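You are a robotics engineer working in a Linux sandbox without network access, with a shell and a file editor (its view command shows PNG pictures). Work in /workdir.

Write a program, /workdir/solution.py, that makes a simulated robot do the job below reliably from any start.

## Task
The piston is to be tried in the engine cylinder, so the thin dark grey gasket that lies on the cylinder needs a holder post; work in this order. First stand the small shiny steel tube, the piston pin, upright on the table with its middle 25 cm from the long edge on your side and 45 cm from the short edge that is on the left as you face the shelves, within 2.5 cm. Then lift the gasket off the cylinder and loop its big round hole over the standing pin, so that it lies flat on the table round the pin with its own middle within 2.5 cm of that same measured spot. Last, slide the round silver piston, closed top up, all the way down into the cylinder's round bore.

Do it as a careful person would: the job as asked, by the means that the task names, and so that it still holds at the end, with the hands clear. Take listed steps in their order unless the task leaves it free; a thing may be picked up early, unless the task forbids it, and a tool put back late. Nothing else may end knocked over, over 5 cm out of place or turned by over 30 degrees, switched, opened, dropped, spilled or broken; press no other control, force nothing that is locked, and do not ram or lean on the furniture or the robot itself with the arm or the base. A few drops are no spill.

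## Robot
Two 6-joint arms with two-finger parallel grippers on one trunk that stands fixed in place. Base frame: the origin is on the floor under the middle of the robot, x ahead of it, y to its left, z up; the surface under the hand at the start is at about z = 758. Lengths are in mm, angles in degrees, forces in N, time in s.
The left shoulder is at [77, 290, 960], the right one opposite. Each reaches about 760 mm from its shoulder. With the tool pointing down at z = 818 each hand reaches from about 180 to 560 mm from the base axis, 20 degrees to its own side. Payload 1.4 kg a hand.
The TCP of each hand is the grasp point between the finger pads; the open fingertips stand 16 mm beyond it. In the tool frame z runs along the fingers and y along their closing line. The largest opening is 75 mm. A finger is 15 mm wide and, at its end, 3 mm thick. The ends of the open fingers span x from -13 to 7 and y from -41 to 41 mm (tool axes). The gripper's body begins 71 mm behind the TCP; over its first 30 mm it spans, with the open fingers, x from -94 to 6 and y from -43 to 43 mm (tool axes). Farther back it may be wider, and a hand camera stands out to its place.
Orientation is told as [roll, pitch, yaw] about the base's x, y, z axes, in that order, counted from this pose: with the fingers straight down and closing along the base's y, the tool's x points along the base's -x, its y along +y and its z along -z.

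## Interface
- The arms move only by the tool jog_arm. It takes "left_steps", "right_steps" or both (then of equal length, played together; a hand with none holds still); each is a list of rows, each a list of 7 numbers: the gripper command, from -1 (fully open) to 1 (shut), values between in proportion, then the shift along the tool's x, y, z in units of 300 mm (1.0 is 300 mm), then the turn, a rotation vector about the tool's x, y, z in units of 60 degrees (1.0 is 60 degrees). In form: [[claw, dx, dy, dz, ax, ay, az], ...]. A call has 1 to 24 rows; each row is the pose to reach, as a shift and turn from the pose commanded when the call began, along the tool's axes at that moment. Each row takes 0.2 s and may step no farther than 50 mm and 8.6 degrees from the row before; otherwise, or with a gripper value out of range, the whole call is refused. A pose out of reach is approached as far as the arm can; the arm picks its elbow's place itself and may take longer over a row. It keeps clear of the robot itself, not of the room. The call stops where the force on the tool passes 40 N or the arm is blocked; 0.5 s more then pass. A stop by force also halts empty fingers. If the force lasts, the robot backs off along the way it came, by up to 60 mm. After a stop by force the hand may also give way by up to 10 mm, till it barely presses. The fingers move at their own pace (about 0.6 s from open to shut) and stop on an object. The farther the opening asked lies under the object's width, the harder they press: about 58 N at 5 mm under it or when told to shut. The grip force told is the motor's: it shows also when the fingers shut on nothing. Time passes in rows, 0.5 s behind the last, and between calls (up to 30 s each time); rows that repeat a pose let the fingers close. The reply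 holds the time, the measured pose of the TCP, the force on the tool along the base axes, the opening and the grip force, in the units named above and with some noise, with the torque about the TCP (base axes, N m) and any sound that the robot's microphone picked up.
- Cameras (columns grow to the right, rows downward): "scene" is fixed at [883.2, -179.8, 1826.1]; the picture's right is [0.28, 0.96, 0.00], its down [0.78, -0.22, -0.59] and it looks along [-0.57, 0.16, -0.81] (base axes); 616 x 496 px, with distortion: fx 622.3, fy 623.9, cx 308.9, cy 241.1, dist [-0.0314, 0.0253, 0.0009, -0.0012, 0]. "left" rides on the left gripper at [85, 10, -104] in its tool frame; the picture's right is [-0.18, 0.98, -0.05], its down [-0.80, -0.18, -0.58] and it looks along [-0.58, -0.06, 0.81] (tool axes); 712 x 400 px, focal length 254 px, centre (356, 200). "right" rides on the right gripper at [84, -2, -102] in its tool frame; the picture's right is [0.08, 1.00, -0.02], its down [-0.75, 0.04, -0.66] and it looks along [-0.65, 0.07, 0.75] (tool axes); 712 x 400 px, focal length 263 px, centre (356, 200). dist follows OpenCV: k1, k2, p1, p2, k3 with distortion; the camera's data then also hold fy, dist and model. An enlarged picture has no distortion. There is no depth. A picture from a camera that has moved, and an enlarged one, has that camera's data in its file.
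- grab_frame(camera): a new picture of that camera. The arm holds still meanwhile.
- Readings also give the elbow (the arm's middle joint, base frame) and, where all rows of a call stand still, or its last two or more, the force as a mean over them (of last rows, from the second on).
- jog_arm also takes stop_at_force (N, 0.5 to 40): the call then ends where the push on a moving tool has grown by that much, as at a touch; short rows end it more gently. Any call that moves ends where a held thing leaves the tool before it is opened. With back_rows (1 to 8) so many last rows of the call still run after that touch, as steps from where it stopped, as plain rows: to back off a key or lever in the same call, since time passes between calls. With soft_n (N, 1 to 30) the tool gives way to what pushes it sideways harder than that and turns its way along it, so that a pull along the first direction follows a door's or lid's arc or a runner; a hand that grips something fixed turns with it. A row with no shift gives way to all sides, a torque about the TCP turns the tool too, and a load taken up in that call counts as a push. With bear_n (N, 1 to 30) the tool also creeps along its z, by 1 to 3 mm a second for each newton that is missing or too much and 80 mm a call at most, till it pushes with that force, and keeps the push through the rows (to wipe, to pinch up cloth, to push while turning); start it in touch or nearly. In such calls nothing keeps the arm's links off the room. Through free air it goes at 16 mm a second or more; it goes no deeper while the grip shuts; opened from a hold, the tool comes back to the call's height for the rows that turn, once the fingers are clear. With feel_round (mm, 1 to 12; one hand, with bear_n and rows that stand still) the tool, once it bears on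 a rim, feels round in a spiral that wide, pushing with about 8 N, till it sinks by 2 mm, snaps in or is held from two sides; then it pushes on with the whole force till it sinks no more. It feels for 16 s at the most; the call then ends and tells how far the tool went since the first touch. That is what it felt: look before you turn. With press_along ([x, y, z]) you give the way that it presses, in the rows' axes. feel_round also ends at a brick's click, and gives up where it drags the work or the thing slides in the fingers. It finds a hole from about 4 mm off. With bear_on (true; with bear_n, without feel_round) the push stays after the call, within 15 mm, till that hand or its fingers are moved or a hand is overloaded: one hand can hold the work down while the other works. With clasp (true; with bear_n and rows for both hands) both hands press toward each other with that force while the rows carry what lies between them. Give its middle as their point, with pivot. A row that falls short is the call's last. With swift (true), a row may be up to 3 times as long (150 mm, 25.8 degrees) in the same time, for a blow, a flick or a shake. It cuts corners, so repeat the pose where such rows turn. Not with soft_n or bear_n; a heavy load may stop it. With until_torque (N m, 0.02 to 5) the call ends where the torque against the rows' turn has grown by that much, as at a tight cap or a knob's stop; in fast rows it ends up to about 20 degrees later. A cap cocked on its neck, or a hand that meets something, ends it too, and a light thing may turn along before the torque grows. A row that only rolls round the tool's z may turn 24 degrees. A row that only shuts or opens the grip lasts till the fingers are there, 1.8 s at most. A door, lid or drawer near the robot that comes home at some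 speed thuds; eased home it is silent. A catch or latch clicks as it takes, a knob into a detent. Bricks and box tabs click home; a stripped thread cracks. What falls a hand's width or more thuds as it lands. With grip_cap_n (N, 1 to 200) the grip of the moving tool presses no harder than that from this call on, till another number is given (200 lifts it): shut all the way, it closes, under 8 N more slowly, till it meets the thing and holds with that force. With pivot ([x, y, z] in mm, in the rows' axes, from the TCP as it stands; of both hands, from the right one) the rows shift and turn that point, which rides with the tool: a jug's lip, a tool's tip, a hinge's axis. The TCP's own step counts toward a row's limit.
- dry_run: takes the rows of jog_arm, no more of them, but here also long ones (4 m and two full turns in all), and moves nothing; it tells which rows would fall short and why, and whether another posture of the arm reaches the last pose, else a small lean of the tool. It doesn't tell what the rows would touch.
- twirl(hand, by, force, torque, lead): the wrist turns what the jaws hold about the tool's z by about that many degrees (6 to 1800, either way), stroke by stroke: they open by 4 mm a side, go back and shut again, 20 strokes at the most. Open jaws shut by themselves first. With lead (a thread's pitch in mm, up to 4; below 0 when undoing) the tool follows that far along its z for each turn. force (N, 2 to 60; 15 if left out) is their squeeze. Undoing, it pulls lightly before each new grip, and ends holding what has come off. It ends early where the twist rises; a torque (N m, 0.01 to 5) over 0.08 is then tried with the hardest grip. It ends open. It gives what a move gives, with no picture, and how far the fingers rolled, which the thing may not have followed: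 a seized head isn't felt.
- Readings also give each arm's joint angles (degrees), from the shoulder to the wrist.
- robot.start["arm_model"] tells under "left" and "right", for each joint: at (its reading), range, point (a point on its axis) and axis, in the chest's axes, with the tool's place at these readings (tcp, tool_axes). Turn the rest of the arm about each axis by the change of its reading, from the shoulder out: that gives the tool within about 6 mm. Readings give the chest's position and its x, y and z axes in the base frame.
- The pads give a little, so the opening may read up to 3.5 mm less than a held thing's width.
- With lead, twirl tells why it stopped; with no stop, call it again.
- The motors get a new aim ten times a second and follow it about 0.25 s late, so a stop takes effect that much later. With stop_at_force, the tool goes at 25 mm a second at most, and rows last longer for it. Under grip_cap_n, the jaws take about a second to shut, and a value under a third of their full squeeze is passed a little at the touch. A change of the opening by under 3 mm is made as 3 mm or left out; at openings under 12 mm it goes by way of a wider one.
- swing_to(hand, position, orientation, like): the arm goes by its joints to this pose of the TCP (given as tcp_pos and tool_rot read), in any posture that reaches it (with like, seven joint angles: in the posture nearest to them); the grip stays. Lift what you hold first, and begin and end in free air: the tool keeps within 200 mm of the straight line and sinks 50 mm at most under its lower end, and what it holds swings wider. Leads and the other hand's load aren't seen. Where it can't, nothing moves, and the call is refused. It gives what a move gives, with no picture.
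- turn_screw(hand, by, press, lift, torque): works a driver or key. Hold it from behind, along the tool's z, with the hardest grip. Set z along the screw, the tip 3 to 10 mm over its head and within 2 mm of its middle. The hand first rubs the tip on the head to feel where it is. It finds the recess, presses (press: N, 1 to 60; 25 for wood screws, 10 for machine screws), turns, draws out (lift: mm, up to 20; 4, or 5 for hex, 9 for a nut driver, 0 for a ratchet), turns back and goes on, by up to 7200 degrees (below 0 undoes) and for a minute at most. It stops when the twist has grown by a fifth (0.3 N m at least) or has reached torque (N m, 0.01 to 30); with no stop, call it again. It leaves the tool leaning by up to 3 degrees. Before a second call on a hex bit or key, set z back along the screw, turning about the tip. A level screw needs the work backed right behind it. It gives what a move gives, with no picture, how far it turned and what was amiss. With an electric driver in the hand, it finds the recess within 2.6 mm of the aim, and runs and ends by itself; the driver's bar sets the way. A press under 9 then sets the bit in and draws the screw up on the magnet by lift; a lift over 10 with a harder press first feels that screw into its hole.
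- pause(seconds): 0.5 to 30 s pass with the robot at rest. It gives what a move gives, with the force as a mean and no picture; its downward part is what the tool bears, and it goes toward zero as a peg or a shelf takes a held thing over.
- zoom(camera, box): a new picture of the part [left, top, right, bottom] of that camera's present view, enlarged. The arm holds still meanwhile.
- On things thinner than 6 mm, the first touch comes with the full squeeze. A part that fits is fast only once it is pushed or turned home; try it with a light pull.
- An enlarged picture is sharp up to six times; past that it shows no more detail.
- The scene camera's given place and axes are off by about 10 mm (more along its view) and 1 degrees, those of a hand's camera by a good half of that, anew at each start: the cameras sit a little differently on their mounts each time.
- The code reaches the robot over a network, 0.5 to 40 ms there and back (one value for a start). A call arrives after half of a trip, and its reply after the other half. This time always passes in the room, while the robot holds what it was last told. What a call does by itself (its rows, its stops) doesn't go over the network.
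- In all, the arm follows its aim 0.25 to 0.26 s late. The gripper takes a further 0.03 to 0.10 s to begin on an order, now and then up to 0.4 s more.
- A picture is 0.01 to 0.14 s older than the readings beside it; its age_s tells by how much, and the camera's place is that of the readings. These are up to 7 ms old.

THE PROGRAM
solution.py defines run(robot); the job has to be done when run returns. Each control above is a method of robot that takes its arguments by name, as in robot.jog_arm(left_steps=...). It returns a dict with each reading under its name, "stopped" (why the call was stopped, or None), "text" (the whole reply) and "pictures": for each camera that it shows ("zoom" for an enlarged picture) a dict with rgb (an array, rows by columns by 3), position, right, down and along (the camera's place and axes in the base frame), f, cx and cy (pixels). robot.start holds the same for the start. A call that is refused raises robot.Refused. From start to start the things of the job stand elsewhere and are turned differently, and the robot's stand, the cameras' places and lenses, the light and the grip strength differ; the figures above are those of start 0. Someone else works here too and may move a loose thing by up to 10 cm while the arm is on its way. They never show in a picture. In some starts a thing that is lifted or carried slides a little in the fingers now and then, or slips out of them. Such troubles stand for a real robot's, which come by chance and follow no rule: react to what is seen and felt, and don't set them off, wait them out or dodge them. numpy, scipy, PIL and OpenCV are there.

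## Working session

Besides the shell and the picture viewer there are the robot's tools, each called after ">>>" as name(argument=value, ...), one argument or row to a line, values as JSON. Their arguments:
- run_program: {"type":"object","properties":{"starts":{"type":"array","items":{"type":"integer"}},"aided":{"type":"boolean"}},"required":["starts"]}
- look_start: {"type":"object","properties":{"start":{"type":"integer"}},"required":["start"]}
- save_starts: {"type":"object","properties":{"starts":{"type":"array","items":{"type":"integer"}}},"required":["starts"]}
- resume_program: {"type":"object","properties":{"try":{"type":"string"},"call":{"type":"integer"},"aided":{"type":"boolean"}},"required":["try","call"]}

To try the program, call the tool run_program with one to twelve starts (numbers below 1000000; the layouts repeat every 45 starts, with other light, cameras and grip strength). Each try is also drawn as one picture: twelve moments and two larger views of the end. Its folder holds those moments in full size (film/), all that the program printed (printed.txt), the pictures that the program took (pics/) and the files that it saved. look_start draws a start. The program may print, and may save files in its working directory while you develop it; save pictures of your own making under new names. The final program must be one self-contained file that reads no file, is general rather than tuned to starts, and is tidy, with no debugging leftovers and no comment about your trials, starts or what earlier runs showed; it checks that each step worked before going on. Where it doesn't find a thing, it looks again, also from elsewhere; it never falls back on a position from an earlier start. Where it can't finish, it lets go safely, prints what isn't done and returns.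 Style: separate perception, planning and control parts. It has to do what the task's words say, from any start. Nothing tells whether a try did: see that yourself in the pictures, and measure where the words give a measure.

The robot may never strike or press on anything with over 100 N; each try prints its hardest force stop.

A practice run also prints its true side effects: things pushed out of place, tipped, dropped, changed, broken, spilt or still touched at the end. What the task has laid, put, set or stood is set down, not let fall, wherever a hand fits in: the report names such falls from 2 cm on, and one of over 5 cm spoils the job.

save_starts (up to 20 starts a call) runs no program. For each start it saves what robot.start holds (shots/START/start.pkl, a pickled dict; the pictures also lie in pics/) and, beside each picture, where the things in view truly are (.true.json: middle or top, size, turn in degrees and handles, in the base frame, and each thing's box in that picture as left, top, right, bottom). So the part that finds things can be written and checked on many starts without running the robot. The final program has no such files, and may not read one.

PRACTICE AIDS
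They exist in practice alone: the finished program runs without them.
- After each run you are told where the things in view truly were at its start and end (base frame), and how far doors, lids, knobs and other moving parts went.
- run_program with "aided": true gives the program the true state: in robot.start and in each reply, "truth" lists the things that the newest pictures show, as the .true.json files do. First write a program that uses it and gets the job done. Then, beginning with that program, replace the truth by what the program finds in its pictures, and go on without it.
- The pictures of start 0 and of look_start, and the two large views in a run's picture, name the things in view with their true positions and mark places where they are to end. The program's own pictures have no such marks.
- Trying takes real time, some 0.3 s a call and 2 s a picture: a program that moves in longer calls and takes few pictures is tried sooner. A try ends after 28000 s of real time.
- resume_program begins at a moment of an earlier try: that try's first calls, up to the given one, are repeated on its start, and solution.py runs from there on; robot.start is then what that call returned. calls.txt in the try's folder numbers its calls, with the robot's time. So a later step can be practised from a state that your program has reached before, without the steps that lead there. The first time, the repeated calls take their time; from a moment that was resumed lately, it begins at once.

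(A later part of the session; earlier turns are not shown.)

```bash
cd /workdir && ls && wc -l src/*.py && cat src/00_head.py src/10_view.py src/20_survey.py
```

```text
__pycache__
build.sh
dev
mont.py
pics
pnp0.py
runs
shots
solution.py
src
src_old1
src_old2
src_old3
start0
summ.py
v
  161 src/00_head.py
  257 src/10_view.py
  234 src/20_survey.py
   55 src/30_table.py
  305 src/35_things.py
  248 src/40_plan.py
  231 src/50_control.py
  159 src/55_bench.py
  262 src/60_job.py
 1912 total
"""Stand the piston pin on a measured spot, loop the gasket over it, put the piston in the bore.

The file has five parts: geometry, perception, planning, control and the job itself.
Lengths are in mm and angles in degrees; poses are 4 x 4 matrices. The world frame is the
robot's base frame as the cameras find it, with the table's top level at z = TABLE_Z.
"""
import contextlib
import copy
import functools
import itertools
from dataclasses import dataclass, replace

import cv2
import numpy as np
from scipy.spatial.transform import Rotation

TABLE_Z = 760.0
SPOT_FROM_LONG_EDGE = 250.0
SPOT_FROM_SHORT_EDGE = 450.0
SPOT_TOLERANCE = 25.0

HANDS = ("left", "right")
MAX_OPENING = 75.0
EX, EY, EZ = np.eye(3)
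TOOL_DOWN = np.diag([-1.0, 1.0, -1.0])


class Setback(Exception):
    """A step did not go as planned; the job looks afresh and decides what to do next."""


# ======================================================================================
# Geometry
# ======================================================================================

def turn(vector):
    """Rotation matrix of a rotation vector."""
    return cv2.Rodrigues(np.radians(np.asarray(vector, float)))[0]


def turn_vector(rotation):
    return np.degrees(Rotation.from_matrix(rotation).as_rotvec())


def pose(position=(0, 0, 0), rotation=np.eye(3)):
    result = np.eye(4)
    result[:3, :3], result[:3, 3] = rotation, position
    return result


def inverse(frame):
    return pose(-frame[:3, :3].T @ frame[:3, 3], frame[:3, :3].T)


def carry(frame, points):
    """Points given in a frame, expressed in that frame's parent."""
    return np.asarray(points, float) @ frame[:3, :3].T + frame[:3, 3]


def shifted(frame, shift):
    return pose(frame[:3, 3] + shift, frame[:3, :3])


def nudged(frame, change):
    """The frame shifted by change[:3] and turned about its own origin by change[3:]."""
    return pose(frame[:3, 3] + change[:3], turn(change[3:]) @ frame[:3, :3])


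def difference(goal, frame):
    """The change that nudges the frame onto the goal."""
    return np.r_[goal[:3, 3] - frame[:3, 3], turn_vector(goal[:3, :3] @ frame[:3, :3].T)]


def attitude(yaw, lean=0.0, side=0.0):
    """Tool rotation: heading yaw, fingers swung ahead of straight down by lean, aside by side."""
    return turn(yaw * EZ) @ turn(-lean * EY) @ turn(side * EX) @ TOOL_DOWN


def length(vectors):
    return np.linalg.norm(vectors, axis=-1)


def unit(vectors):
    return vectors / np.maximum(length(vectors), 1e-9)[..., None]


def heading(vector):
    return np.degrees(np.arctan2(vector[1], vector[0]))


def level(yaw):
    """Level unit vectors with these headings."""
    angle = np.radians(yaw)
    return np.stack([np.cos(angle), np.sin(angle), np.zeros_like(angle)], -1)


def wrapped(angle):
    return (angle + 180.0) % 360.0 - 180.0


def angle_between(a, b):
    return np.degrees(np.arccos(np.clip(unit(a) @ unit(b), -1.0, 1.0)))


def box_distance(points, low, high):
    """Distance of points from an upright box; negative inside."""
    beyond = np.maximum(low - points, points - high)
    return length(np.maximum(beyond, 0)) + np.minimum(beyond.max(-1), 0)


class Linkage:
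    """An arm's nominal kinematics, as its motors read them."""

    JOINTS = [0, 1, 3, 4, 5, 6]
    STRAIGHTEST_ELBOW = 22.0

    def __init__(self, start, hand):
        model, chest = start["arm_model"][hand], np.array(start["chest position"])
        self.home = np.array(model["at"])[self.JOINTS]
        self.points = np.array(model["point"])[self.JOINTS] + chest
        self.axes = unit(np.array(model["axis"])[self.JOINTS])
        tool_axes = Rotation.from_matrix(np.array(model["tool_axes"]).T).as_matrix()
        self.tool = pose(chest + model["tcp"], tool_axes)
        self.low, self.high = (np.array(model["range"])[self.JOINTS] + [3.0, -3.0]).T
        self.low[2] = self.STRAIGHTEST_ELBOW

    def chain(self, joints):
        """The tool's pose, and a point on and the direction of each joint's axis."""
        rotation, shift = np.eye(3), np.zeros(3)
        points, axes = np.empty((6, 3)), np.empty((6, 3))
        for i, angle in enumerate(joints - self.home):
            points[i], axes[i] = rotation @ self.points[i] + shift, rotation @ self.axes[i]
            rotation = rotation @ turn(angle * self.axes[i])
            shift = points[i] - rotation @ self.points[i]
        return pose(shift, rotation) @ self.tool, points, axes

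    def forward(self, joints):
        return self.chain(joints)[0]

    def solve(self, goal, seed, slack=0.0):
        """Joint angles that reach the goal, or None; slack widens the joints' ranges."""
        joints, lever = np.array(seed, float), np.r_[1.0, 1.0, 1.0, 3.0, 3.0, 3.0]
        for _ in range(40):
            tool, points, axes = self.chain(joints)
            error = difference(goal, tool) * lever
            if length(error) < 0.01:
                break
            slope = joint_slopes(tool[:3, 3], points, axes) * lever[:, None]
            step = np.linalg.solve(slope.T @ slope + 1e-3 * np.eye(6), slope.T @ error)
            step *= min(1.0, 25.0 / np.abs(step).max())
            before, joints = joints, np.clip(joints + step, self.low - slack, self.high + slack)
            if np.abs(joints - before).max() < 1e-3:
                break
        return joints if length(error) < 0.2 else None


def joint_slopes(position, points, axes):
    """Shift and turn of a point on the hand per degree of each joint."""
    return np.vstack([np.radians(np.cross(axes, position - points)).T, axes.T])


# ======================================================================================
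# Perception: pictures and edges
# ======================================================================================

def gripper_hulls(opening):
    """Corners of convex bodies that enclose the fingers and the palm, in the tool frame."""
    ends = [(7, 0, 16), (7, 3.5, 16), (-5, 0, 16), (-5, 3.5, 16)]
    knees = [(7, 0, -11), (7, 8.5, -11), (-30, 0, -11), (-30, 6, -11)]
    roots = [(7, 2, -65), (7, 27, -65), (7, 27, -52), (-75, 2, -52), (-75, 12, -52)]
    fingers = [(np.array(part) + opening / 2 * EY) * [1, side, 1]
               for part in (ends + knees, knees + roots) for side in (1, -1)]
    half = max(opening / 2 + 27, 45)
    return fingers + [np.array(list(itertools.product((7, -94), (-half, half), (-53, -110))))]


class Station:
    """Where a camera stood for one or more pictures. The survey keeps `pose` up to date."""

    def __init__(self, camera, picture, posture=None):
        axes = np.array([picture["right"], picture["down"], picture["along"]]).T
        self.camera = camera
        self.stated = pose(picture["position"], Rotation.from_matrix(axes).as_matrix())
        self.pose = self.stated
        self.posture = posture
        self.own_error = np.zeros(6)


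class View:
    """An undistorted picture with its camera's geometry."""

    def __init__(self, station, picture):
        self.station = station
        self.lens = np.array([[picture["f"], 0, picture["cx"] - 0.5],
                              [0, picture.get("fy", picture["f"]), picture["cy"] - 0.5],
                              [0, 0, 1]])
        self.rgb = np.ascontiguousarray(picture["rgb"], np.uint8)
        self.free = np.full(self.rgb.shape[:2], 255, np.uint8)
        if picture.get("dist") is not None:
            distortion = np.array(picture["dist"], float)
            self.rgb = cv2.undistort(self.rgb, self.lens, distortion)
            self.free = cv2.undistort(self.free, self.lens, distortion)
        self.free = cv2.erode(np.uint8(self.free == 255), np.ones((5, 5)), borderValue=0)

    @property
    def eye(self):
        return self.station.pose[:3, 3]

    def project(self, points):
        local = (np.asarray(points, float) - self.eye) @ (self.station.pose[:3, :3] @ self.lens.T)
        return np.where(local[..., 2:] > 1, local[..., :2] / np.maximum(local[..., 2:], 1), -1e4)

    def rays(self, pixels):
        pixels = np.concatenate([pixels, np.ones_like(pixels[..., :1])], -1)
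        return pixels @ (self.station.pose[:3, :3] @ np.linalg.inv(self.lens)).T

    def on_plane(self, pixels, z=TABLE_Z):
        rays = self.rays(pixels)
        return self.eye + rays * (z - self.eye[2]) / rays[..., 2:]

    def pixels_per_mm(self, points):
        return self.lens[0, 0] / np.maximum((points - self.eye) @ self.station.pose[:3, 2], 1)

    def hide(self, corners, margin=0):
        """Mark the pixels that a convex body covers."""
        pixels = self.project(corners)
        pixels = pixels[pixels[:, 0] > -1e4]
        if len(pixels) > 2:
            hull = cv2.convexHull(np.clip(pixels, -5000, 5000).round().astype(np.int32))
            cv2.fillConvexPoly(self.free, hull, 0)
            cv2.polylines(self.free, [hull], True, 0, 2 * int(margin) + 1)

    def only(self, corners):
        """This view with all but the pixels of a convex body hidden."""
        part = copy.copy(self)
        part.free = self.free.copy()
        part.hide(corners)
        part.free ^= self.free
        return part

    def shows(self, points):
        return sample(self.free, self.project(points), cv2.INTER_NEAREST) > 0

    def tone(self):
        """Logarithmic brightness and two colour contrasts, which the exposure hardly changes."""
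        red, green, blue = cv2.split(np.log(self.rgb.astype(np.float32) + 12))
        colour = cv2.GaussianBlur(np.dstack([red - blue, red - green]), (0, 0), 0.6)
        return np.dstack([(red + green + blue) / 3, colour])

    def tensor(self):
        """Products of the colour gradients: xx, xy and yy."""
        smooth = cv2.GaussianBlur(self.tone, (0, 0), 0.5)
        dx, dy = (cv2.Sobel(smooth, cv2.CV_32F, *order, scale=0.125) for order in ((1, 0), (0, 1)))
        return np.dstack([(dx * dx).sum(2), (dx * dy).sum(2), (dy * dy).sum(2)])

    def edges(self):
        """The pixels that lie on edges, with their normals and strengths."""
        xx, xy, yy = cv2.split(self.tensor)
        gap, angle = np.hypot(xx - yy, 2 * xy), np.arctan2(2 * xy, xx - yy) / 2
        strength = np.sqrt((xx + yy + gap) / 2) - np.sqrt(np.maximum(xx + yy - gap, 0) / 2)
        chosen = np.nonzero((strength > 0.015) & (self.free > 0))
        pixels, here = np.c_[chosen[1], chosen[0]], strength[chosen]
        normals = np.c_[np.cos(angle[chosen]), np.sin(angle[chosen])]
        before, after = sample(strength, pixels - normals), sample(strength, pixels + normals)
        peak = (here >= before) & (here > after)
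        fraction = (after - before)[peak] / (2 * (2 * here - before - after)[peak])
        return pixels[peak] + fraction[:, None] * normals[peak], normals[peak], here[peak]

    def edges_on_plane(self, z, farthest=1500.0):
        """The edges as they would lie at this height: places, short runs along them, strengths."""
        pixels, normals, strength = self.edges
        below = -unit(self.rays(pixels))[:, 2] > max(abs(self.eye[2] - z) / farthest, 0.2)
        places = self.on_plane(pixels[below], z)
        runs = self.on_plane(pixels[below] + normals[below, ::-1] * [1, -1], z) - places
        return places, runs, strength[below]

    def edge_strength(self, pixels, normals):
        """How much faster the colour changes along the normals than across them."""
        xx, xy, yy = np.moveaxis(sample(self.tensor, pixels), -1, 0)
        nx, ny = normals[..., 0], normals[..., 1]
        along = np.maximum(xx * nx * nx + 2 * xy * nx * ny + yy * ny * ny, 0)
        return np.maximum(np.sqrt(along) - np.sqrt(np.maximum(xx + yy - along, 0)), 0)

    def trace(self, points, tangents):
        """Pixels and picture normals of edge points."""
        pixels = self.project(points)
        run = unit(self.project(points + 0.1 * tangents) - pixels)
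        return pixels, np.stack([run[..., 1], -run[..., 0]], -1)


def sample(image, pixels, method=cv2.INTER_LINEAR):
    """The image's values at any array of pixels; zero outside."""
    flat = np.asarray(pixels, np.float32).reshape(-1, 2)
    rows = np.zeros(((len(flat) // 1024 + 1) * 1024, 2), np.float32)
    rows[:len(flat)] = flat
    values = cv2.remap(image, rows.reshape(-1, 1024, 2), None, method)
    return values.reshape(len(rows), -1)[:len(flat)].reshape(pixels.shape[:-1] + image.shape[2:])


class Chart:
    """A level grid onto which pictures are rectified. Columns run along x and rows along y."""

    def __init__(self, low, high, cell):
        self.low, self.cell = np.array(low, float), cell
        self.size = tuple(int(n) for n in (np.array(high) - self.low) / cell)

    def homography(self, view, z=TABLE_Z):
        origin = np.r_[self.low, z] - view.eye
        basis = np.c_[self.cell * EX, self.cell * EY, origin]
        return view.lens @ view.station.pose[:3, :3].T @ basis

    def draw(self, view, image, z=TABLE_Z):
        return cv2.warpPerspective(image, self.homography(view, z), self.size,
                                   flags=cv2.INTER_LINEAR | cv2.WARP_INVERSE_MAP)

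    def cover(self, view, usable, coarsest, z=TABLE_Z):
        """The cells that usable pixels show, with no more than `coarsest` mm to a pixel."""
        x = np.float32(self.low[0] - view.eye[0] + self.cell * np.arange(self.size[0]))[None]
        y = np.float32(self.low[1] - view.eye[1] + self.cell * np.arange(self.size[1]))[:, None]
        height, along = view.eye[2] - z, view.station.pose[:3, 2]
        ahead = x * along[0] + y * along[1] - height * along[2] > 10
        fine = x * x + y * y + height ** 2 < coarsest * height * view.lens[0, 0]
        return ahead & fine & (self.draw(view, np.float32(usable), z) > 0.99)

    def places(self, cells, z=TABLE_Z):
        flat = self.low + self.cell * np.asarray(cells, float)
        return np.concatenate([flat, np.full_like(flat[..., :1], z)], -1)


def polyline(corners, spacing, closed=False, trim=0.0):
    """Edge points and tangents along straight lines through the corners."""
    corners = np.array(corners, float)
    ends = np.roll(corners, -1, 0) if closed else corners[1:]
    points, tangents = [], []
    for a, b in zip(corners, ends):
        span = length(b - a) - 2 * trim
        count = max(1, round(span / spacing))
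        points += [a + unit(b - a) * (trim + span * (i + 0.5) / count) for i in range(count)]
        tangents += [unit(b - a)] * count
    return np.array(points), np.array(tangents)


def circle(radius, count, centre=(0, 0, 0)):
    """Edge points and tangents round a level circle."""
    angles = np.arange(count) * 360.0 / count
< truncated lines 376-393 >
...h) - 1, np.ceil(2 * reach) + 2) / 2
    line = pixels[:, None] + steps[:, None] * normals[:, None]
    beside = normals[:, None, ::-1] * [1, -1]
    profile = np.mean([view.edge_strength(line + k * beside, normals[:, None])
                       for k in (-1, 0, 1)], 0)
    before, here, after = profile[:, :-2], profile[:, 1:-1], profile[:, 2:]
    peaks = np.where((here >= before) & (here > after), here, 0)
    merit = peaks / (peaks + 0.08) * np.exp(-(steps[1:-1] / reach) ** 2)
    best = np.arange(len(pixels)), merit.argmax(1)
    bend = np.maximum(2 * here[best] - before[best] - after[best], 1e-6)
    fraction = np.clip((after[best] - before[best]) / (2 * bend), -0.5, 0.5)
    return steps[1:-1][best[1]] + fraction / 2, peaks[best]


def fit_edges(views, outline, guess, spread, reaches):
    """Fit a shape's parameters to the edges in the views.

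    outline(parameters, view) gives edge points, their tangents and which of them face the view.
    `spread` is the guess's uncertainty, and `reaches` says how far (mm) edges are sought in each
    round. Returns the parameters and, for each view, the share of the outline that is in view
    and the share of that part which lies on edges.
    """
    guess, spread = np.array(guess, float), np.array(spread, float)
    free = np.flatnonzero(spread)
    values, shares = guess.copy(), np.zeros((len(views), 2))
    for reach in reaches:
        slopes, misses, weights = [np.zeros((0, len(free)))], [np.zeros(0)], [np.zeros(0)]
        for index, view in enumerate(views):
            points, tangents, facing = outline(values, view)
            used = facing & view.shows(points)
            shares[index] = used.sum() / max(facing.sum(), 1), 0
            if used.sum() < 5:
                continue
            pixels, normals = view.trace(points[used], tangents[used])
            scale = np.median(view.pixels_per_mm(points[used]))
            offsets, strength = nearest_edges(view, pixels, normals, max(reach * scale, 1.5))
            noise = np.hypot(0.35, 0.25 * reach * scale)
            moved = [view.project(outline(values + 0.01 * spread * row, view)[0][used])
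                     for row in np.eye(len(values))[free]]
            slopes.append(((np.array(moved) - pixels) * normals).sum(2).T / 0.01 / noise)
            misses.append(offsets / noise)
            weights.append(strength ** 2 / (strength ** 2 + 0.03 ** 2))
            near = np.abs(offsets) < np.hypot(0.8, 0.4 * scale)
            shares[index, 1] = np.mean(near & (strength > 0.02))
        slope, miss, weight = map(np.concatenate, (slopes, misses, weights))
        prior, step = (values - guess)[free] / spread[free], np.zeros(len(free))
        for _ in range(5):
            weighted = slope.T * (0.3 * weight / (1 + (miss - slope @ step) ** 2))
            step = np.linalg.solve(weighted @ slope + np.eye(len(free)), weighted @ miss - prior)
        values[free] += step * spread[free]
    return values, shares


# ======================================================================================
# Perception: where the hands and cameras truly are
# ======================================================================================

@dataclass
class Posture:
    """An arm's joints as read, how far each has slipped in its play, and the gripper's opening."""

    joints: np.ndarray
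    play: np.ndarray
    opening: float


class TrueArm:
    """Maps an arm's readings to the pose that its hand truly has.

    The errors are the base's pose, each joint's zero, each joint's sag under its gravity torque
    and the camera's pose on the wrist. The fingers are placed by where the camera sees them.
    """

    PLAY = np.array([0.14, 0.03, 0.01, 0.01, 0.055, 0.03])
    USUAL = np.r_[np.zeros(12), 0, 0.04, 0.07, 0.3, 0.1, 0, np.zeros(6)]
    SPREAD = np.r_[5, 5, 12, 0.5, 1, 2, 0.01, 1.5, 1.5, 3, 2.5, 3,
                   0.001, 0.04, 0.06, 0.2, 0.3, 0.001, 5, 5, 6, 0.6, 0.6, 0.6]
    LINK_WEIGHTS = np.array([0.0, 13.0, 7.5, 4.0, 4.0, 5.0])

    def __init__(self, linkage, picture):
        self.linkage = linkage
        self.errors = self.USUAL.copy()
        self.stated_mount = inverse(linkage.tool) @ Station("", picture).stated
        self.tool_in_camera = inverse(self.stated_mount)

    def camera(self, posture, stated=None):
        """The camera's true pose, and its slopes with respect to the errors."""
        tool, points, axes = self.linkage.chain(posture.joints)
        stated = tool @ self.stated_mount if stated is None else stated
        centres = np.vstack([points[1:], carry(tool, (-44, 0, -90))])
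        torques = np.array([np.cross(self.LINK_WEIGHTS[i:] @ (centres[i:] - points[i]), -EZ)
                            @ axes[i] for i in range(6)]) / 1000
        base, zero, sag, mount = self.errors.reshape(4, 6)
        to_world = np.kron(np.eye(2), tool[:3, :3])
        bent = self.linkage.forward(posture.joints + posture.play + zero + sag * torques)
        footing = nudged(pose(points[0]), base) @ pose(-points[0])
        true = footing @ bent @ inverse(tool) @ nudged(stated, to_world @ mount)
        by_joint = joint_slopes(stated[:3, 3], points, axes)
        by_base = np.c_[np.eye(6, 3), joint_slopes(true[:3, 3], points[:1], np.eye(3))]
        return true, np.c_[by_base, by_joint, by_joint * torques, to_world]

    def tool(self, joints, play=0.0):
        return self.camera(Posture(joints, play, 0.0))[0] @ self.tool_in_camera

    def solve(self, goal, seed, play=0.0, slack=0.0):
        """The readings at which the tool truly has this pose, or None."""
        joints = seed
        for widening in (slack + 7.0, slack + 2.0, slack):
            read = goal @ inverse(self.tool(joints, play)) @ self.linkage.forward(joints)
            joints = self.linkage.solve(read, joints, widening)
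            if joints is None:
                break
        return joints


def finger_outline(opening):
    """The outer edges and the tips of the fingers' front faces, in the tool frame."""
    parts = []
    for side in (1, -1):
        tip, start, knee, root = (np.array([(6.5, 1.5, 16), (7, 2.55, 15), (7, 7.4, -11.6),
                                            (7, 22.7, -48)]) + opening / 2 * EY) * [1, side, 1]
        parts += [polyline([start, knee, root], 1.9), ([tip, tip], [EY, EY])]
    return joined(*parts)


def find_fingers(views, stated_mount):
    """The tool's pose in the frame of its camera, from pictures of the open fingers."""
    points, tangents = finger_outline(MAX_OPENING)
    stated = inverse(stated_mount)
    sight = unit(16 * EZ - stated_mount[:3, 3])
    grid = itertools.product(np.arange(-14, 14.1, 2), np.arange(-14, 14.1, 0.7), range(-18, 19, 2))
    shifts = np.array(list(grid)) @ np.array([np.cross(EY, sight), EY, sight])
    evidence = 0
    for view in views[:3]:
        tool = view.station.pose @ stated
        evidence += edge_evidence(view, carry(tool, points[::2] + shifts[:, None]),
                                  tangents[::2] @ tool[:3, :3].T, 0.06)[0].mean(1)

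    def outline(change, view):
        tool = view.station.pose @ stated @ nudged(np.eye(4), change)
        return carry(tool, points), tangents @ tool[:3, :3].T, np.ones(len(points), bool)

    change, shares = fit_edges(views, outline, np.r_[shifts[evidence.argmax()], 0, 0, 0],
                               [5, 5, 5, 0.4, 0.3, 0.4], (2, 2, 1, 0.7, 0.5))
    dbg('fingers', change, shares[:, 1])  #DBG
    if np.median(shares[:, 1]) < 0.5:
        raise Setback("a hand's camera does not show its fingers")
    return stated @ nudged(np.eye(4), change)


class Survey:
    """Calibrates arms and cameras by matching the table's wood grain between pictures."""

    CHART = Chart((60, -560), (860, 740), 1.5)
    PATCH = 18
    MOST_VIEWS = 32
    OWN_SPREAD = np.array([0.3, 0.3, 0.3, 0.06, 0.06, 0.06])

    def __init__(self, arms):
        self.arms = arms
        self.views, self.matches = [], {}

    def place(self, station):
        """Bring a station's pose up to date; returns its slopes by its arm's errors."""
        true, slopes = self.arms[station.camera].camera(station.posture, station.stated)
        station.pose = nudged(true, station.own_error)
        return slopes

    def add(self, view, rough):
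        """Tie a new wide picture to the earlier ones; `rough` if it may be centimetres off."""
        if len(self.views) == self.MOST_VIEWS:
            return
        self.views.append(view)
        for reach in (26, 14, 7) if rough else (7,):
            self.rematch(len(self.views) - 1, reach, {})
            self.adjust((30, 15, 8, 4, 3) if reach > 20 else (6, 3, 2))

    def polish(self):
        """Match all pictures again at their present poses."""
        grains = {}
        for index in range(1, len(self.views)):
            self.rematch(index, 8, grains)
        self.adjust((4, 3, 2, 2))

    def grain(self, view):
        """The band-passed grain on the chart, and where it is free of other things."""
        cover = self.CHART.cover(view, view.free & (view.rgb.max(2) < 250), 4.0)
        tone = self.CHART.draw(view, cv2.GaussianBlur(view.tone[..., 0], (0, 0), 0.6))

        def band(mask):
            fine, coarse = (cv2.GaussianBlur(tone * mask, (0, 0), s)
                            / (cv2.GaussianBlur(mask, (0, 0), s) + 1e-6) for s in (1, 4))
            return (fine - coarse) * mask

        plain = cover & (np.abs(band(np.float32(cover))) < 0.16)
        plain = cv2.erode(np.float32(plain), np.ones((7, 7)))
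        return band(plain), plain

    def partners(self, index, count=6):
        """The earlier pictures that share the most table with this one."""
        columns, rows = (np.arange(0, n, 24) for n in self.CHART.size)
        places = self.CHART.places(np.dstack(np.meshgrid(columns, rows)))
        near = [view.shows(places) & (length(places - view.eye) < 2 * view.lens[0, 0])
                for view in self.views[:index + 1]]
        return np.argsort([-(near[index] & other).sum() for other in near[:-1]])[:count]

    def rematch(self, index, reach, grains):
        self.matches = {pair: found for pair, found in self.matches.items() if pair[1] != index}
        for other in self.partners(index):
            for key in {index, other} - set(grains):
                grains[key] = self.grain(self.views[key])
            found = self.match(grains[other], grains[index], reach)
            if len(found) >= 5:
                first, second, weights = map(np.array, zip(*found))
                self.matches[other, index] = (self.views[other].project(self.CHART.places(first)),
                                              self.views[index].project(self.CHART.places(second)),
                                              weights)

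    def match(self, first, second, reach, stride=22):
        """Pairs of cells with the same grain, each with a weight that is low along the grain."""
        half, rim, found = self.PATCH, self.PATCH + reach, []
        shared = cv2.boxFilter(first[1] * second[1], -1, (2 * half + 1,) * 2)
        for row, column in np.argwhere(shared[rim:-rim:stride, rim:-rim:stride] > 0.9) * stride + rim:
            patch = first[0][row - half:row + half + 1, column - half:column + half + 1]
            area = second[0][row - rim:row + rim + 1, column - rim:column + rim + 1]
            likeness = cv2.matchTemplate(area, patch, cv2.TM_CCOEFF_NORMED)
            _, best, _, (u, v) = cv2.minMaxLoc(likeness)
            if best < 0.65 or min(u, v) == 0 or max(u, v) == 2 * reach:
                continue
            n = likeness[v - 1:v + 2, u - 1:u + 2].astype(float)
            mixed = (n[0, 2] + n[2, 0] - n[0, 0] - n[2, 2]) / 4
            bend = np.array([[2 * best - n[1, 0] - n[1, 2], mixed],
                             [mixed, 2 * best - n[0, 1] - n[2, 1]]])
            sharpness, directions = np.linalg.eigh(bend)
            if sharpness[0] > 1e-4:
                rest = np.linalg.solve(bend, [(n[1, 2] - n[1, 0]) / 2, (n[2, 1] - n[0, 1]) / 2])
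                noise = self.CHART.cell * np.sqrt((1 - best) / sharpness / 40 + 0.08 ** 2)
                found.append(((column, row), np.clip(rest, -1, 1) + (column + u, row + v) - reach,
                              directions.T / noise[:, None]))
        return found

    @staticmethod
    def table_slopes(view, places):
        """How the table points under fixed pixels move with the camera's shift and turn."""
        rays = places - view.eye
        moves = np.concatenate([np.broadcast_to(np.eye(3), (len(rays), 3, 3)),
                                np.radians(np.cross(np.eye(3), rays[:, None]))], 1)
        moves = moves - moves[..., 2:] * (rays / rays[:, 2:])[:, None]
        return moves[..., :2].transpose(0, 2, 1)

    def adjust(self, tolerances):
        """Robust least squares over the arms' errors and each station's own."""
        stations = [view.station for view in self.views]
        size, own = len(TrueArm.USUAL), 6 * len(stations)
        usual = np.r_[np.zeros(own), TrueArm.USUAL, TrueArm.USUAL]
        spread = np.concatenate([self.OWN_SPREAD] * len(stations) + [TrueArm.SPREAD] * 2)
        for tolerance in tolerances:
            link = np.eye(own, len(usual))
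            for i, station in enumerate(stations):
                first = own + size * HANDS.index(station.camera)
                link[6 * i:6 * i + 6, first:first + size] = self.place(station)
            normal, gradient = np.zeros((own, own)), np.zeros(own)
            self.stats = {}  #DBG
            for (i, j), (first, second, weights) in self.matches.items():
                a, b = self.views[i], self.views[j]
                places = a.on_plane(first)
                miss = (weights @ (places - b.on_plane(second))[:, :2, None])[..., 0]
                slope = weights @ np.dstack([self.table_slopes(a, places),
                                             -self.table_slopes(b, places)])
                trust = (1 + (miss ** 2).sum(1) / tolerance ** 2) ** -0.5
                slope = (slope * trust[:, None, None]).reshape(-1, 12)
                both = np.r_[6 * i:6 * i + 6, 6 * j:6 * j + 6]
                normal[np.ix_(both, both)] += slope.T @ slope
                gradient[both] += slope.T @ (miss * trust[:, None]).ravel()
                self.stats[i, j] = (len(miss), (length(miss) < 4).sum())  #DBG
            values = np.concatenate([s.own_error for s in stations]
                                    + [self.arms[hand].errors for hand in HANDS])
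            values -= np.linalg.solve(link.T @ normal @ link + np.diag(spread ** -2),
                                      link.T @ gradient + (values - usual) / spread ** 2)
            for station, error in zip(stations, values[:own].reshape(-1, 6)):
                station.own_error = error
            for hand, errors in zip(HANDS, values[own:].reshape(2, -1)):
                self.arms[hand].errors = errors
        for station in stations:
            self.place(station)
```

```bash
cd /workdir && cat src/30_table.py src/35_things.py
```

```text
# ======================================================================================
# Perception: the table's edges
# ======================================================================================

EDGE_BEYOND_WOOD = 2.0


def rim_points(view):
    """Places where the brown top meets the table's pale grey rim, with their outward normals."""
    places, runs, _ = view.edges_on_plane(TABLE_Z, 3.2 * view.lens[0, 0])
    normals = unit(np.cross(runs, EZ))
    probes = places[:, None] + np.array([-9, -7, -5, 4, 6, 8])[:, None] * normals[:, None]
    tones = sample(view.tone, view.project(probes))
    brighter, redder = (tones[:, 3:].mean(1) - tones[:, :3].mean(1)).T[:2]
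    outward = -np.sign(redder)
    chosen = view.shows(probes).all(1) & (np.abs(redder) > 0.1) & (brighter * outward > -0.1)
    return places[chosen], (normals * outward[:, None])[chosen]


def best_rim_line(sightings, yaw):
    """Among lines with this outward heading, the best supported: its support and its points.

    Support is the length along which the rim was seen, counted more where views agree on it.
    """
    outward, along = level(yaw), level(yaw + 90)
    facing = [places[normals @ outward > 0.96] for places, normals in sightings]
    offsets, stretches = np.arange(-900, 1100, 2.5), np.arange(-1200, 1200, 25)
    counts = 0
    for places in facing:
        seen = np.histogram2d(places @ outward, places @ along, (offsets, stretches))[0]
        counts += cv2.boxFilter(seen, -1, (1, 3), normalize=False) > 3
    support = 25 * np.minimum(counts, 3).sum(1) / 3
    points = np.concatenate(facing)
    return support.max(), points[np.abs(points @ outward - offsets[support.argmax()] - 1.25) < 6]


def find_table_corner(views):
    """The frame at the near left corner, x along the long edge and y across the table, or None."""
    sightings = [rim_points(view) for view in views]

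    def edges(yaw):
        return best_rim_line(sightings, yaw - 90), best_rim_line(sightings, yaw + 180)

    yaw = max(np.arange(-150, -30, 0.5), key=lambda a: np.prod([line[0] for line in edges(a)]))
    (long_support, long_edge), (short_support, short_edge) = edges(yaw)
    dbg('table', yaw, long_support, short_support)  #DBG
    if min(long_support, short_support) < 130:
        return None
    spans = np.vstack([long_edge - long_edge.mean(0), np.cross(short_edge - short_edge.mean(0), EZ)])
    run, stray = spans @ level(yaw), spans @ level(yaw + 90)
    rotation = turn((yaw + np.degrees(run @ stray / (run @ run))) * EZ)
    inside = np.median(short_edge @ rotation[:, 0]), np.median(long_edge @ rotation[:, 1])
    return pose(rotation @ np.r_[np.array(inside) - EDGE_BEYOND_WOOD, TABLE_Z], rotation)


# ======================================================================================
# Perception: the things
# ======================================================================================

@dataclass(eq=False)
class Shape:
    """A kind of thing at its usual size. Its origin is the middle of the circle on its top."""

    name: str
    height: float
    circles: tuple
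    details: list
    barrel: bool
    symmetry: float
    weight: float
    grooves: tuple = ()

    def __post_init__(self):
        self.radius = self.circles[0]
        self.face = joined(*(circle(r, 16 + int(r)) for r in self.circles), *self.details)


def mirrored(half):
    """The corners of a level outline that is symmetric about its x axis."""
    return [(x, y, 0) for x, y in half] + [(x, -y, 0) for x, y in half[::-1]]


DECK = mirrored([(-50.7, 25.2), (-25.3, 50.6), (25.9, 50.7), (58.8, 47.7), (75, 41.9), (82.2, 21)])
SLOT = mirrored([(52.8, 29.3), (72.3, 29.3)])
DECK_DETAILS = [polyline(DECK, 5, closed=True), polyline(SLOT, 5, closed=True, trim=3),
                *(circle(3.9, 6, hole) for hole in mirrored([(-30.3, 32.2), (26.8, 34.6)]))]
GASKET_MIDDLE = (15.75, 0, 0)
GASKET_WALLS = {180: 17.6, 135: 20.6, -135: 20.6}  # widths of the ring, by heading from its hole
POCKETS = [circle(9.85, 12, middle) for middle in mirrored([(-12.8, 12.8), (12.8, 12.8)])]
RING_GROOVES = (3.46, 4.74, 6.8, 8.06, 11.06, 12.32)
PIN_HOLE_DEPTH, PIN_HOLE_RADIUS = 22.0, 7.0

PIN = Shape("pin", 45.5, (6.9, 4.1), [], True, 1, 0.35)
PISTON = Shape("piston", 37.5, (32.0,), POCKETS, True, 90, 1.3, RING_GROOVES)
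GASKET = Shape("gasket", 1.2, (33.1, 36.9), DECK_DETAILS, False, 360, 0.5)
CYLINDER = Shape("cylinder", 66.7, (33.3,), DECK_DETAILS, False, 360, 9.0)


@dataclass
class Thing:
    """A shape as found: its frame, its size and the share of its outline that the pictures show."""

    shape: Shape
    frame: np.ndarray
    scale: float = 1.0
    support: float = 0.0

    @property
    def top(self):
        return self.frame[:3, 3]

    @property
    def axis(self):
        return self.frame[:3, 2]

    @property
    def yaw(self):
        return heading(self.frame[:3, 0])

    @property
    def radius(self):
        return self.scale * self.shape.radius

    @property
    def height(self):
        return self.scale * self.shape.height

    @property
    def weight(self):
        return self.scale ** 3 * self.shape.weight

    @property
    def tilt(self):
        return angle_between(self.axis, EZ)

    @property
    def foot(self):
        return self.top - self.height * self.axis

    def at(self, points):
        """Where points of the usual-sized shape are on this thing."""
        return carry(self.frame, self.scale * np.array(points, float))

    def along(self, directions):
        return directions @ self.frame[:3, :3].T

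    def moved(self, motion):
        return replace(self, frame=motion @ self.frame)

    def distance(self, points):
        """How far the points are from a simple body that encloses this thing."""
        local = carry(inverse(self.frame), points) / self.scale
        radius, height = self.shape.radius, self.shape.height
        if self.shape.barrel:
            flat = np.stack([length(local[..., :2]), local[..., 2]], -1)
            return self.scale * box_distance(flat, (-radius, -height), (radius, 0))
        gap = box_distance(local, (-52, -52, -height), (83, 52, 0))
        if self.shape is CYLINDER:
            gap = np.minimum(gap, box_distance(local, (-75, -11, -height), (-50, 11, -15)))
        return self.scale * gap

    @property
    def skin(self):
        """Points round the top and the foot."""
        rim = circle(self.shape.radius, 12) if self.shape.barrel else polyline(DECK, 15, True)
        return self.at(np.vstack([rim[0], rim[0] - self.shape.height * EZ]))

    def outline(self, view):
        """Edge points, their tangents, and which of them face the view."""
        points, tangents = self.shape.face
        eye = carry(inverse(self.frame), view.eye) / self.scale
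        facing = np.full(len(points), eye[2] > 0.1 * length(eye) or not self.shape.barrel)
        if self.shape.barrel:
            radius, height = self.shape.radius, self.shape.height
            half = np.degrees(np.arccos(min(1.0, radius / length(eye[:2]))))
            depths = np.linspace(0.15, 0.8, 10)[:, None, None] * height * EZ
            sides = (radius * level(heading(eye) + np.array([half, -half])) - depths).reshape(-1, 3)
            points, tangents = joined((points, tangents), (sides, np.tile(EZ, (len(sides), 1))))
            facing = np.r_[facing, np.full(len(sides), half > 50)]
            for depth in self.shape.grooves:
                groove = circle(radius, 36, -depth * EZ)
                points, tangents = joined((points, tangents), groove)
                outward = np.cross(groove[1], EZ)
                sharpness = (unit(eye - groove[0]) * outward).sum(1) * view.pixels_per_mm(self.top)
                facing = np.r_[facing, sharpness > 1.5]
        return self.at(points), self.along(tangents), facing

    def evidence(self, views):
        """How clearly, from 0 to 1, the views show edges where this thing has them."""
        clear, shown = 0.0, 20.0
        for view in views:
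            points, tangents, facing = self.outline(view)
            found = edge_evidence(view, points[facing], tangents[facing])
            clear, shown = clear + found[0].sum(), shown + found[1].sum()
        return clear / shown


def fit(thing, views, reach=3.0, shift=(5, 5, 1), tilt=0.0, size=0.0):
    """The thing fitted to the views; shift, tilt and size say how uncertain each still is."""
    def changed(values):
        growth = values[6] * (thing.top[2] - TABLE_Z) * EZ
        return replace(thing, frame=shifted(nudged(thing.frame, values[:6]), growth),
                       scale=thing.scale * (1 + values[6]))

    spread = np.r_[shift, tilt, tilt, 5.0, size]
    reaches = [max(0.5, reach * share) for share in (1, 0.7, 0.45, 0.3, 0.2, 0)]
    values, shares = fit_edges(views, lambda v, view: changed(v).outline(view), np.zeros(7),
                               spread, reaches)
    support = shares[:, 0] @ shares[:, 1] / max(shares[:, 0].sum(), 0.4)
    return replace(changed(values), support=support)


def scan(thing, view, reach):
    """The thing shifted level, within reach, to where its outline meets the most edges."""
    points, tangents, facing = thing.outline(view)
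    steps = np.arange(-reach, reach, 0.6)
    shifts = np.array(list(itertools.product(steps, steps, [0])))
    evidence = edge_evidence(view, points[facing] + shifts[:, None], tangents[facing])[0]
    return thing.moved(pose(shifts[evidence.sum(1).argmax()]))


def refit(thing, view, shift, tilt=0.0, spin=0.0, starts=16):
    """The best of several fits that start as far from the thing as it may have moved."""
    spread = np.r_[shift, tilt, tilt, min(spin, thing.shape.symmetry)]
    changes = np.random.default_rng(0).uniform(-1, 1, (starts, 6)) * spread
    guesses = [thing] + [replace(thing, frame=nudged(thing.frame, change)) for change in changes]
    best = best_supported(fit(guess, [view], 4.0, shift, tilt) for guess in guesses)
    steps = (0, -3.5, -2, -1.3, 1.3, 2, 3.5) if thing.shape.grooves else (0,)
    return max((fit(best.moved(pose(step * best.axis)), [view], 1.0, shift, tilt) for step in steps),
               key=lambda found: found.evidence([view]))


def best_supported(things):
    return max(things, key=lambda thing: thing.support)


def faintest_circle(thing, views):
    """How clearly the least clear of the thing's circles shows; this tells look-alikes apart."""
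    def clarity(radius):
        points, tangents = circle(radius, 48)
        clear, shown = np.hstack([edge_evidence(view, thing.at(points), thing.along(tangents))
                                  for view in views]).sum(1)
        return clear / max(shown, 1)

    return min(map(clarity, thing.shape.circles))


def with_tongues(piston, views):
    """The piston turned so that its x axis runs through the two tongues of its skirt.

    The crown looks the same every quarter turn, but the pin holes lie between the tongues.
    """
    ring, runs = circle(PIN_HOLE_RADIUS, 24)
    votes = np.zeros(2)
    for view, quarter in itertools.product(views, range(4)):
        outward, sideways = level(90 * quarter), level(90 * quarter + 90)
        bulge = np.sqrt(PISTON.radius ** 2 - ring[:, :1] ** 2)
        points = piston.at(bulge * outward + ring[:, :2] @ [sideways, EZ] - PIN_HOLE_DEPTH * EZ)
        tangents = piston.along(runs[:, :2] @ [sideways, EZ])
        clear, shown = np.max([edge_evidence(view, points + slip * EZ, tangents, 0.05)
                               for slip in (-1, 0, 1)], 0)
        facing = max(unit(view.eye - points.mean(0)) @ piston.along(outward) - 0.05, 0)
        votes[quarter % 2] += facing ** 2 * (clear - 0.3 * shown).mean()
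        if facing: dbg('   tongue', quarter, facing, clear.mean(), shown.mean())  #DBG
    return replace(piston, frame=piston.frame @ pose(rotation=turn(90 * votes.argmin() * EZ)))


def in_bore(piston, cylinder):
    return piston is not None and length((piston.top - cylinder.top)[:2]) < 15


def piston_in_bore(piston, cylinder, views):
    """The piston at the depth in the bore at which the views show it, and the cylinder."""
    cylinder = best_supported(fit(guess, views, shift=(5, 5, 2))
                              for guess in [cylinder] + [scan(cylinder, view, 12) for view in views])
    mouth = cylinder.at(circle(cylinder.shape.radius - 2, 36)[0])
    through_mouth = [view.only(mouth) for view in views]

    def seeing(guess):
        return views if guess.top[2] > cylinder.top[2] else through_mouth

    guesses = [replace(piston, frame=pose(cylinder.top + height * EZ, turn(yaw * EZ)))
               for height in np.arange(-cylinder.height - 3, 2) + piston.height
               for yaw in np.arange(-45, 45, 3) + piston.yaw]
    guesses.sort(key=lambda guess: -guess.evidence(seeing(guess)))
    return best_supported(fit(guess, seeing(guess), shift=(2, 2, 3), tilt=3)
                          for guess in guesses[:12]), cylinder


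def edge_field(views, chart, z):
    """The views' mean edge directions, as doubled angles, in the plane at height z."""
    field, seen = np.zeros((*chart.size[::-1], 2), np.float32), np.zeros(chart.size[::-1], np.float32)
    for view in views:
        places, runs, strength = view.edges_on_plane(z, 2.0 * view.lens[0, 0])
        cells = ((places[:, :2] - chart.low) / chart.cell).round().astype(int)
        inside = ((cells >= 0) & (cells < chart.size)).all(1)
        weight = length(runs) * strength ** 2 / (strength ** 2 + 0.04 ** 2)
        votes = weight[:, None] * level(2 * heading(runs.T))[:, :2]
        np.add.at(field, tuple(cells[inside, ::-1].T), votes[inside])
        seen += chart.cover(view, view.free, 3.0, z)
    return cv2.GaussianBlur(field, (0, 0), 1.0) / (seen[..., None] + 2)


def usual_levels(shape, rest=0.0):
    """Heights of the top, each with its sizes, for a thing that stands on one `rest` high."""
    return [(TABLE_Z + scale * (rest + shape.height), np.arange(0.93, 1.08, 0.035) if rest else [scale])
            for scale in np.arange(0.92, 1.16, 0.03)]


def round_places(shape, views, chart, levels, count):
    """The likeliest places of the shape's circles."""
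    found = []
    for z, sizes in levels:
        field = edge_field(views, chart, z)
        for size in sizes:
            outline = joined(*(circle(size * r, 360) for r in shape.circles))
            found += [Thing(shape, pose(chart.places(cell, z)), size, score)
                      for cell, score in best_matches(field, chart, *outline, count)]
    return strongest_apart(found, count)


def best_matches(field, chart, points, tangents, count):
    """The cells, and their scores, where a level outline agrees best with an edge field."""
    cells = (points[:, 1::-1] / chart.cell).round().astype(int)
    reach = np.abs(cells).max()
    kernel = np.zeros((2 * reach + 1, 2 * reach + 1, 2), np.float32)
    np.add.at(kernel, tuple((cells + reach).T), level(2 * heading(tangents.T))[:, :2] / len(cells))
    score = sum(cv2.filter2D(field[..., i], -1, kernel[..., i], borderType=0) for i in (0, 1))
    peaks = np.argwhere((score == cv2.dilate(score, np.ones((9, 9)))) & (score > 0.02))
    peaks = peaks[np.argsort(-score[tuple(peaks.T)])[:count]]
    return [(peak[::-1], score[tuple(peak)]) for peak in peaks]


def strongest_apart(things, count):
    best = []
    for thing in sorted(things, key=lambda thing: -thing.support):
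        if all(length(thing.top - other.top) > 12 for other in best):
            best.append(thing)
    return best[:count]


def closest_views(thing, views, count=4):
    showing = [view for view in views if view.shows(thing.at(thing.shape.face[0])).mean() > 0.5]
    return sorted(showing, key=lambda view: -view.pixels_per_mm(thing.top))[:count]


def search(shape, views, region, levels, count=4):
    """Upright things of this shape that the views may show in a region, the likeliest first."""
    things, unsure = [], len(levels) > 1
    for guess in round_places(shape, views, Chart(*region, 1.2), levels, count):
        near = closest_views(guess, views)
        sizes = min(levels, key=lambda pair: abs(pair[0] - guess.top[2]))[1]
        turns = [Thing(shape, pose(guess.top, turn(yaw * EZ)), size)
                 for size in sizes for yaw in np.arange(0, shape.symmetry, 2)]
        turned = max(turns, key=lambda thing: thing.evidence(near))
        things.append(fit(turned, near, shift=(5, 5, len(sizes)), size=0.04 * unsure))
        dbg('   cand', shape.name, guess.top, guess.support, '->', things[-1].top, things[-1].yaw, things[-1].scale, things[-1].support)  #DBG
    return strongest_apart(things, count)
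```

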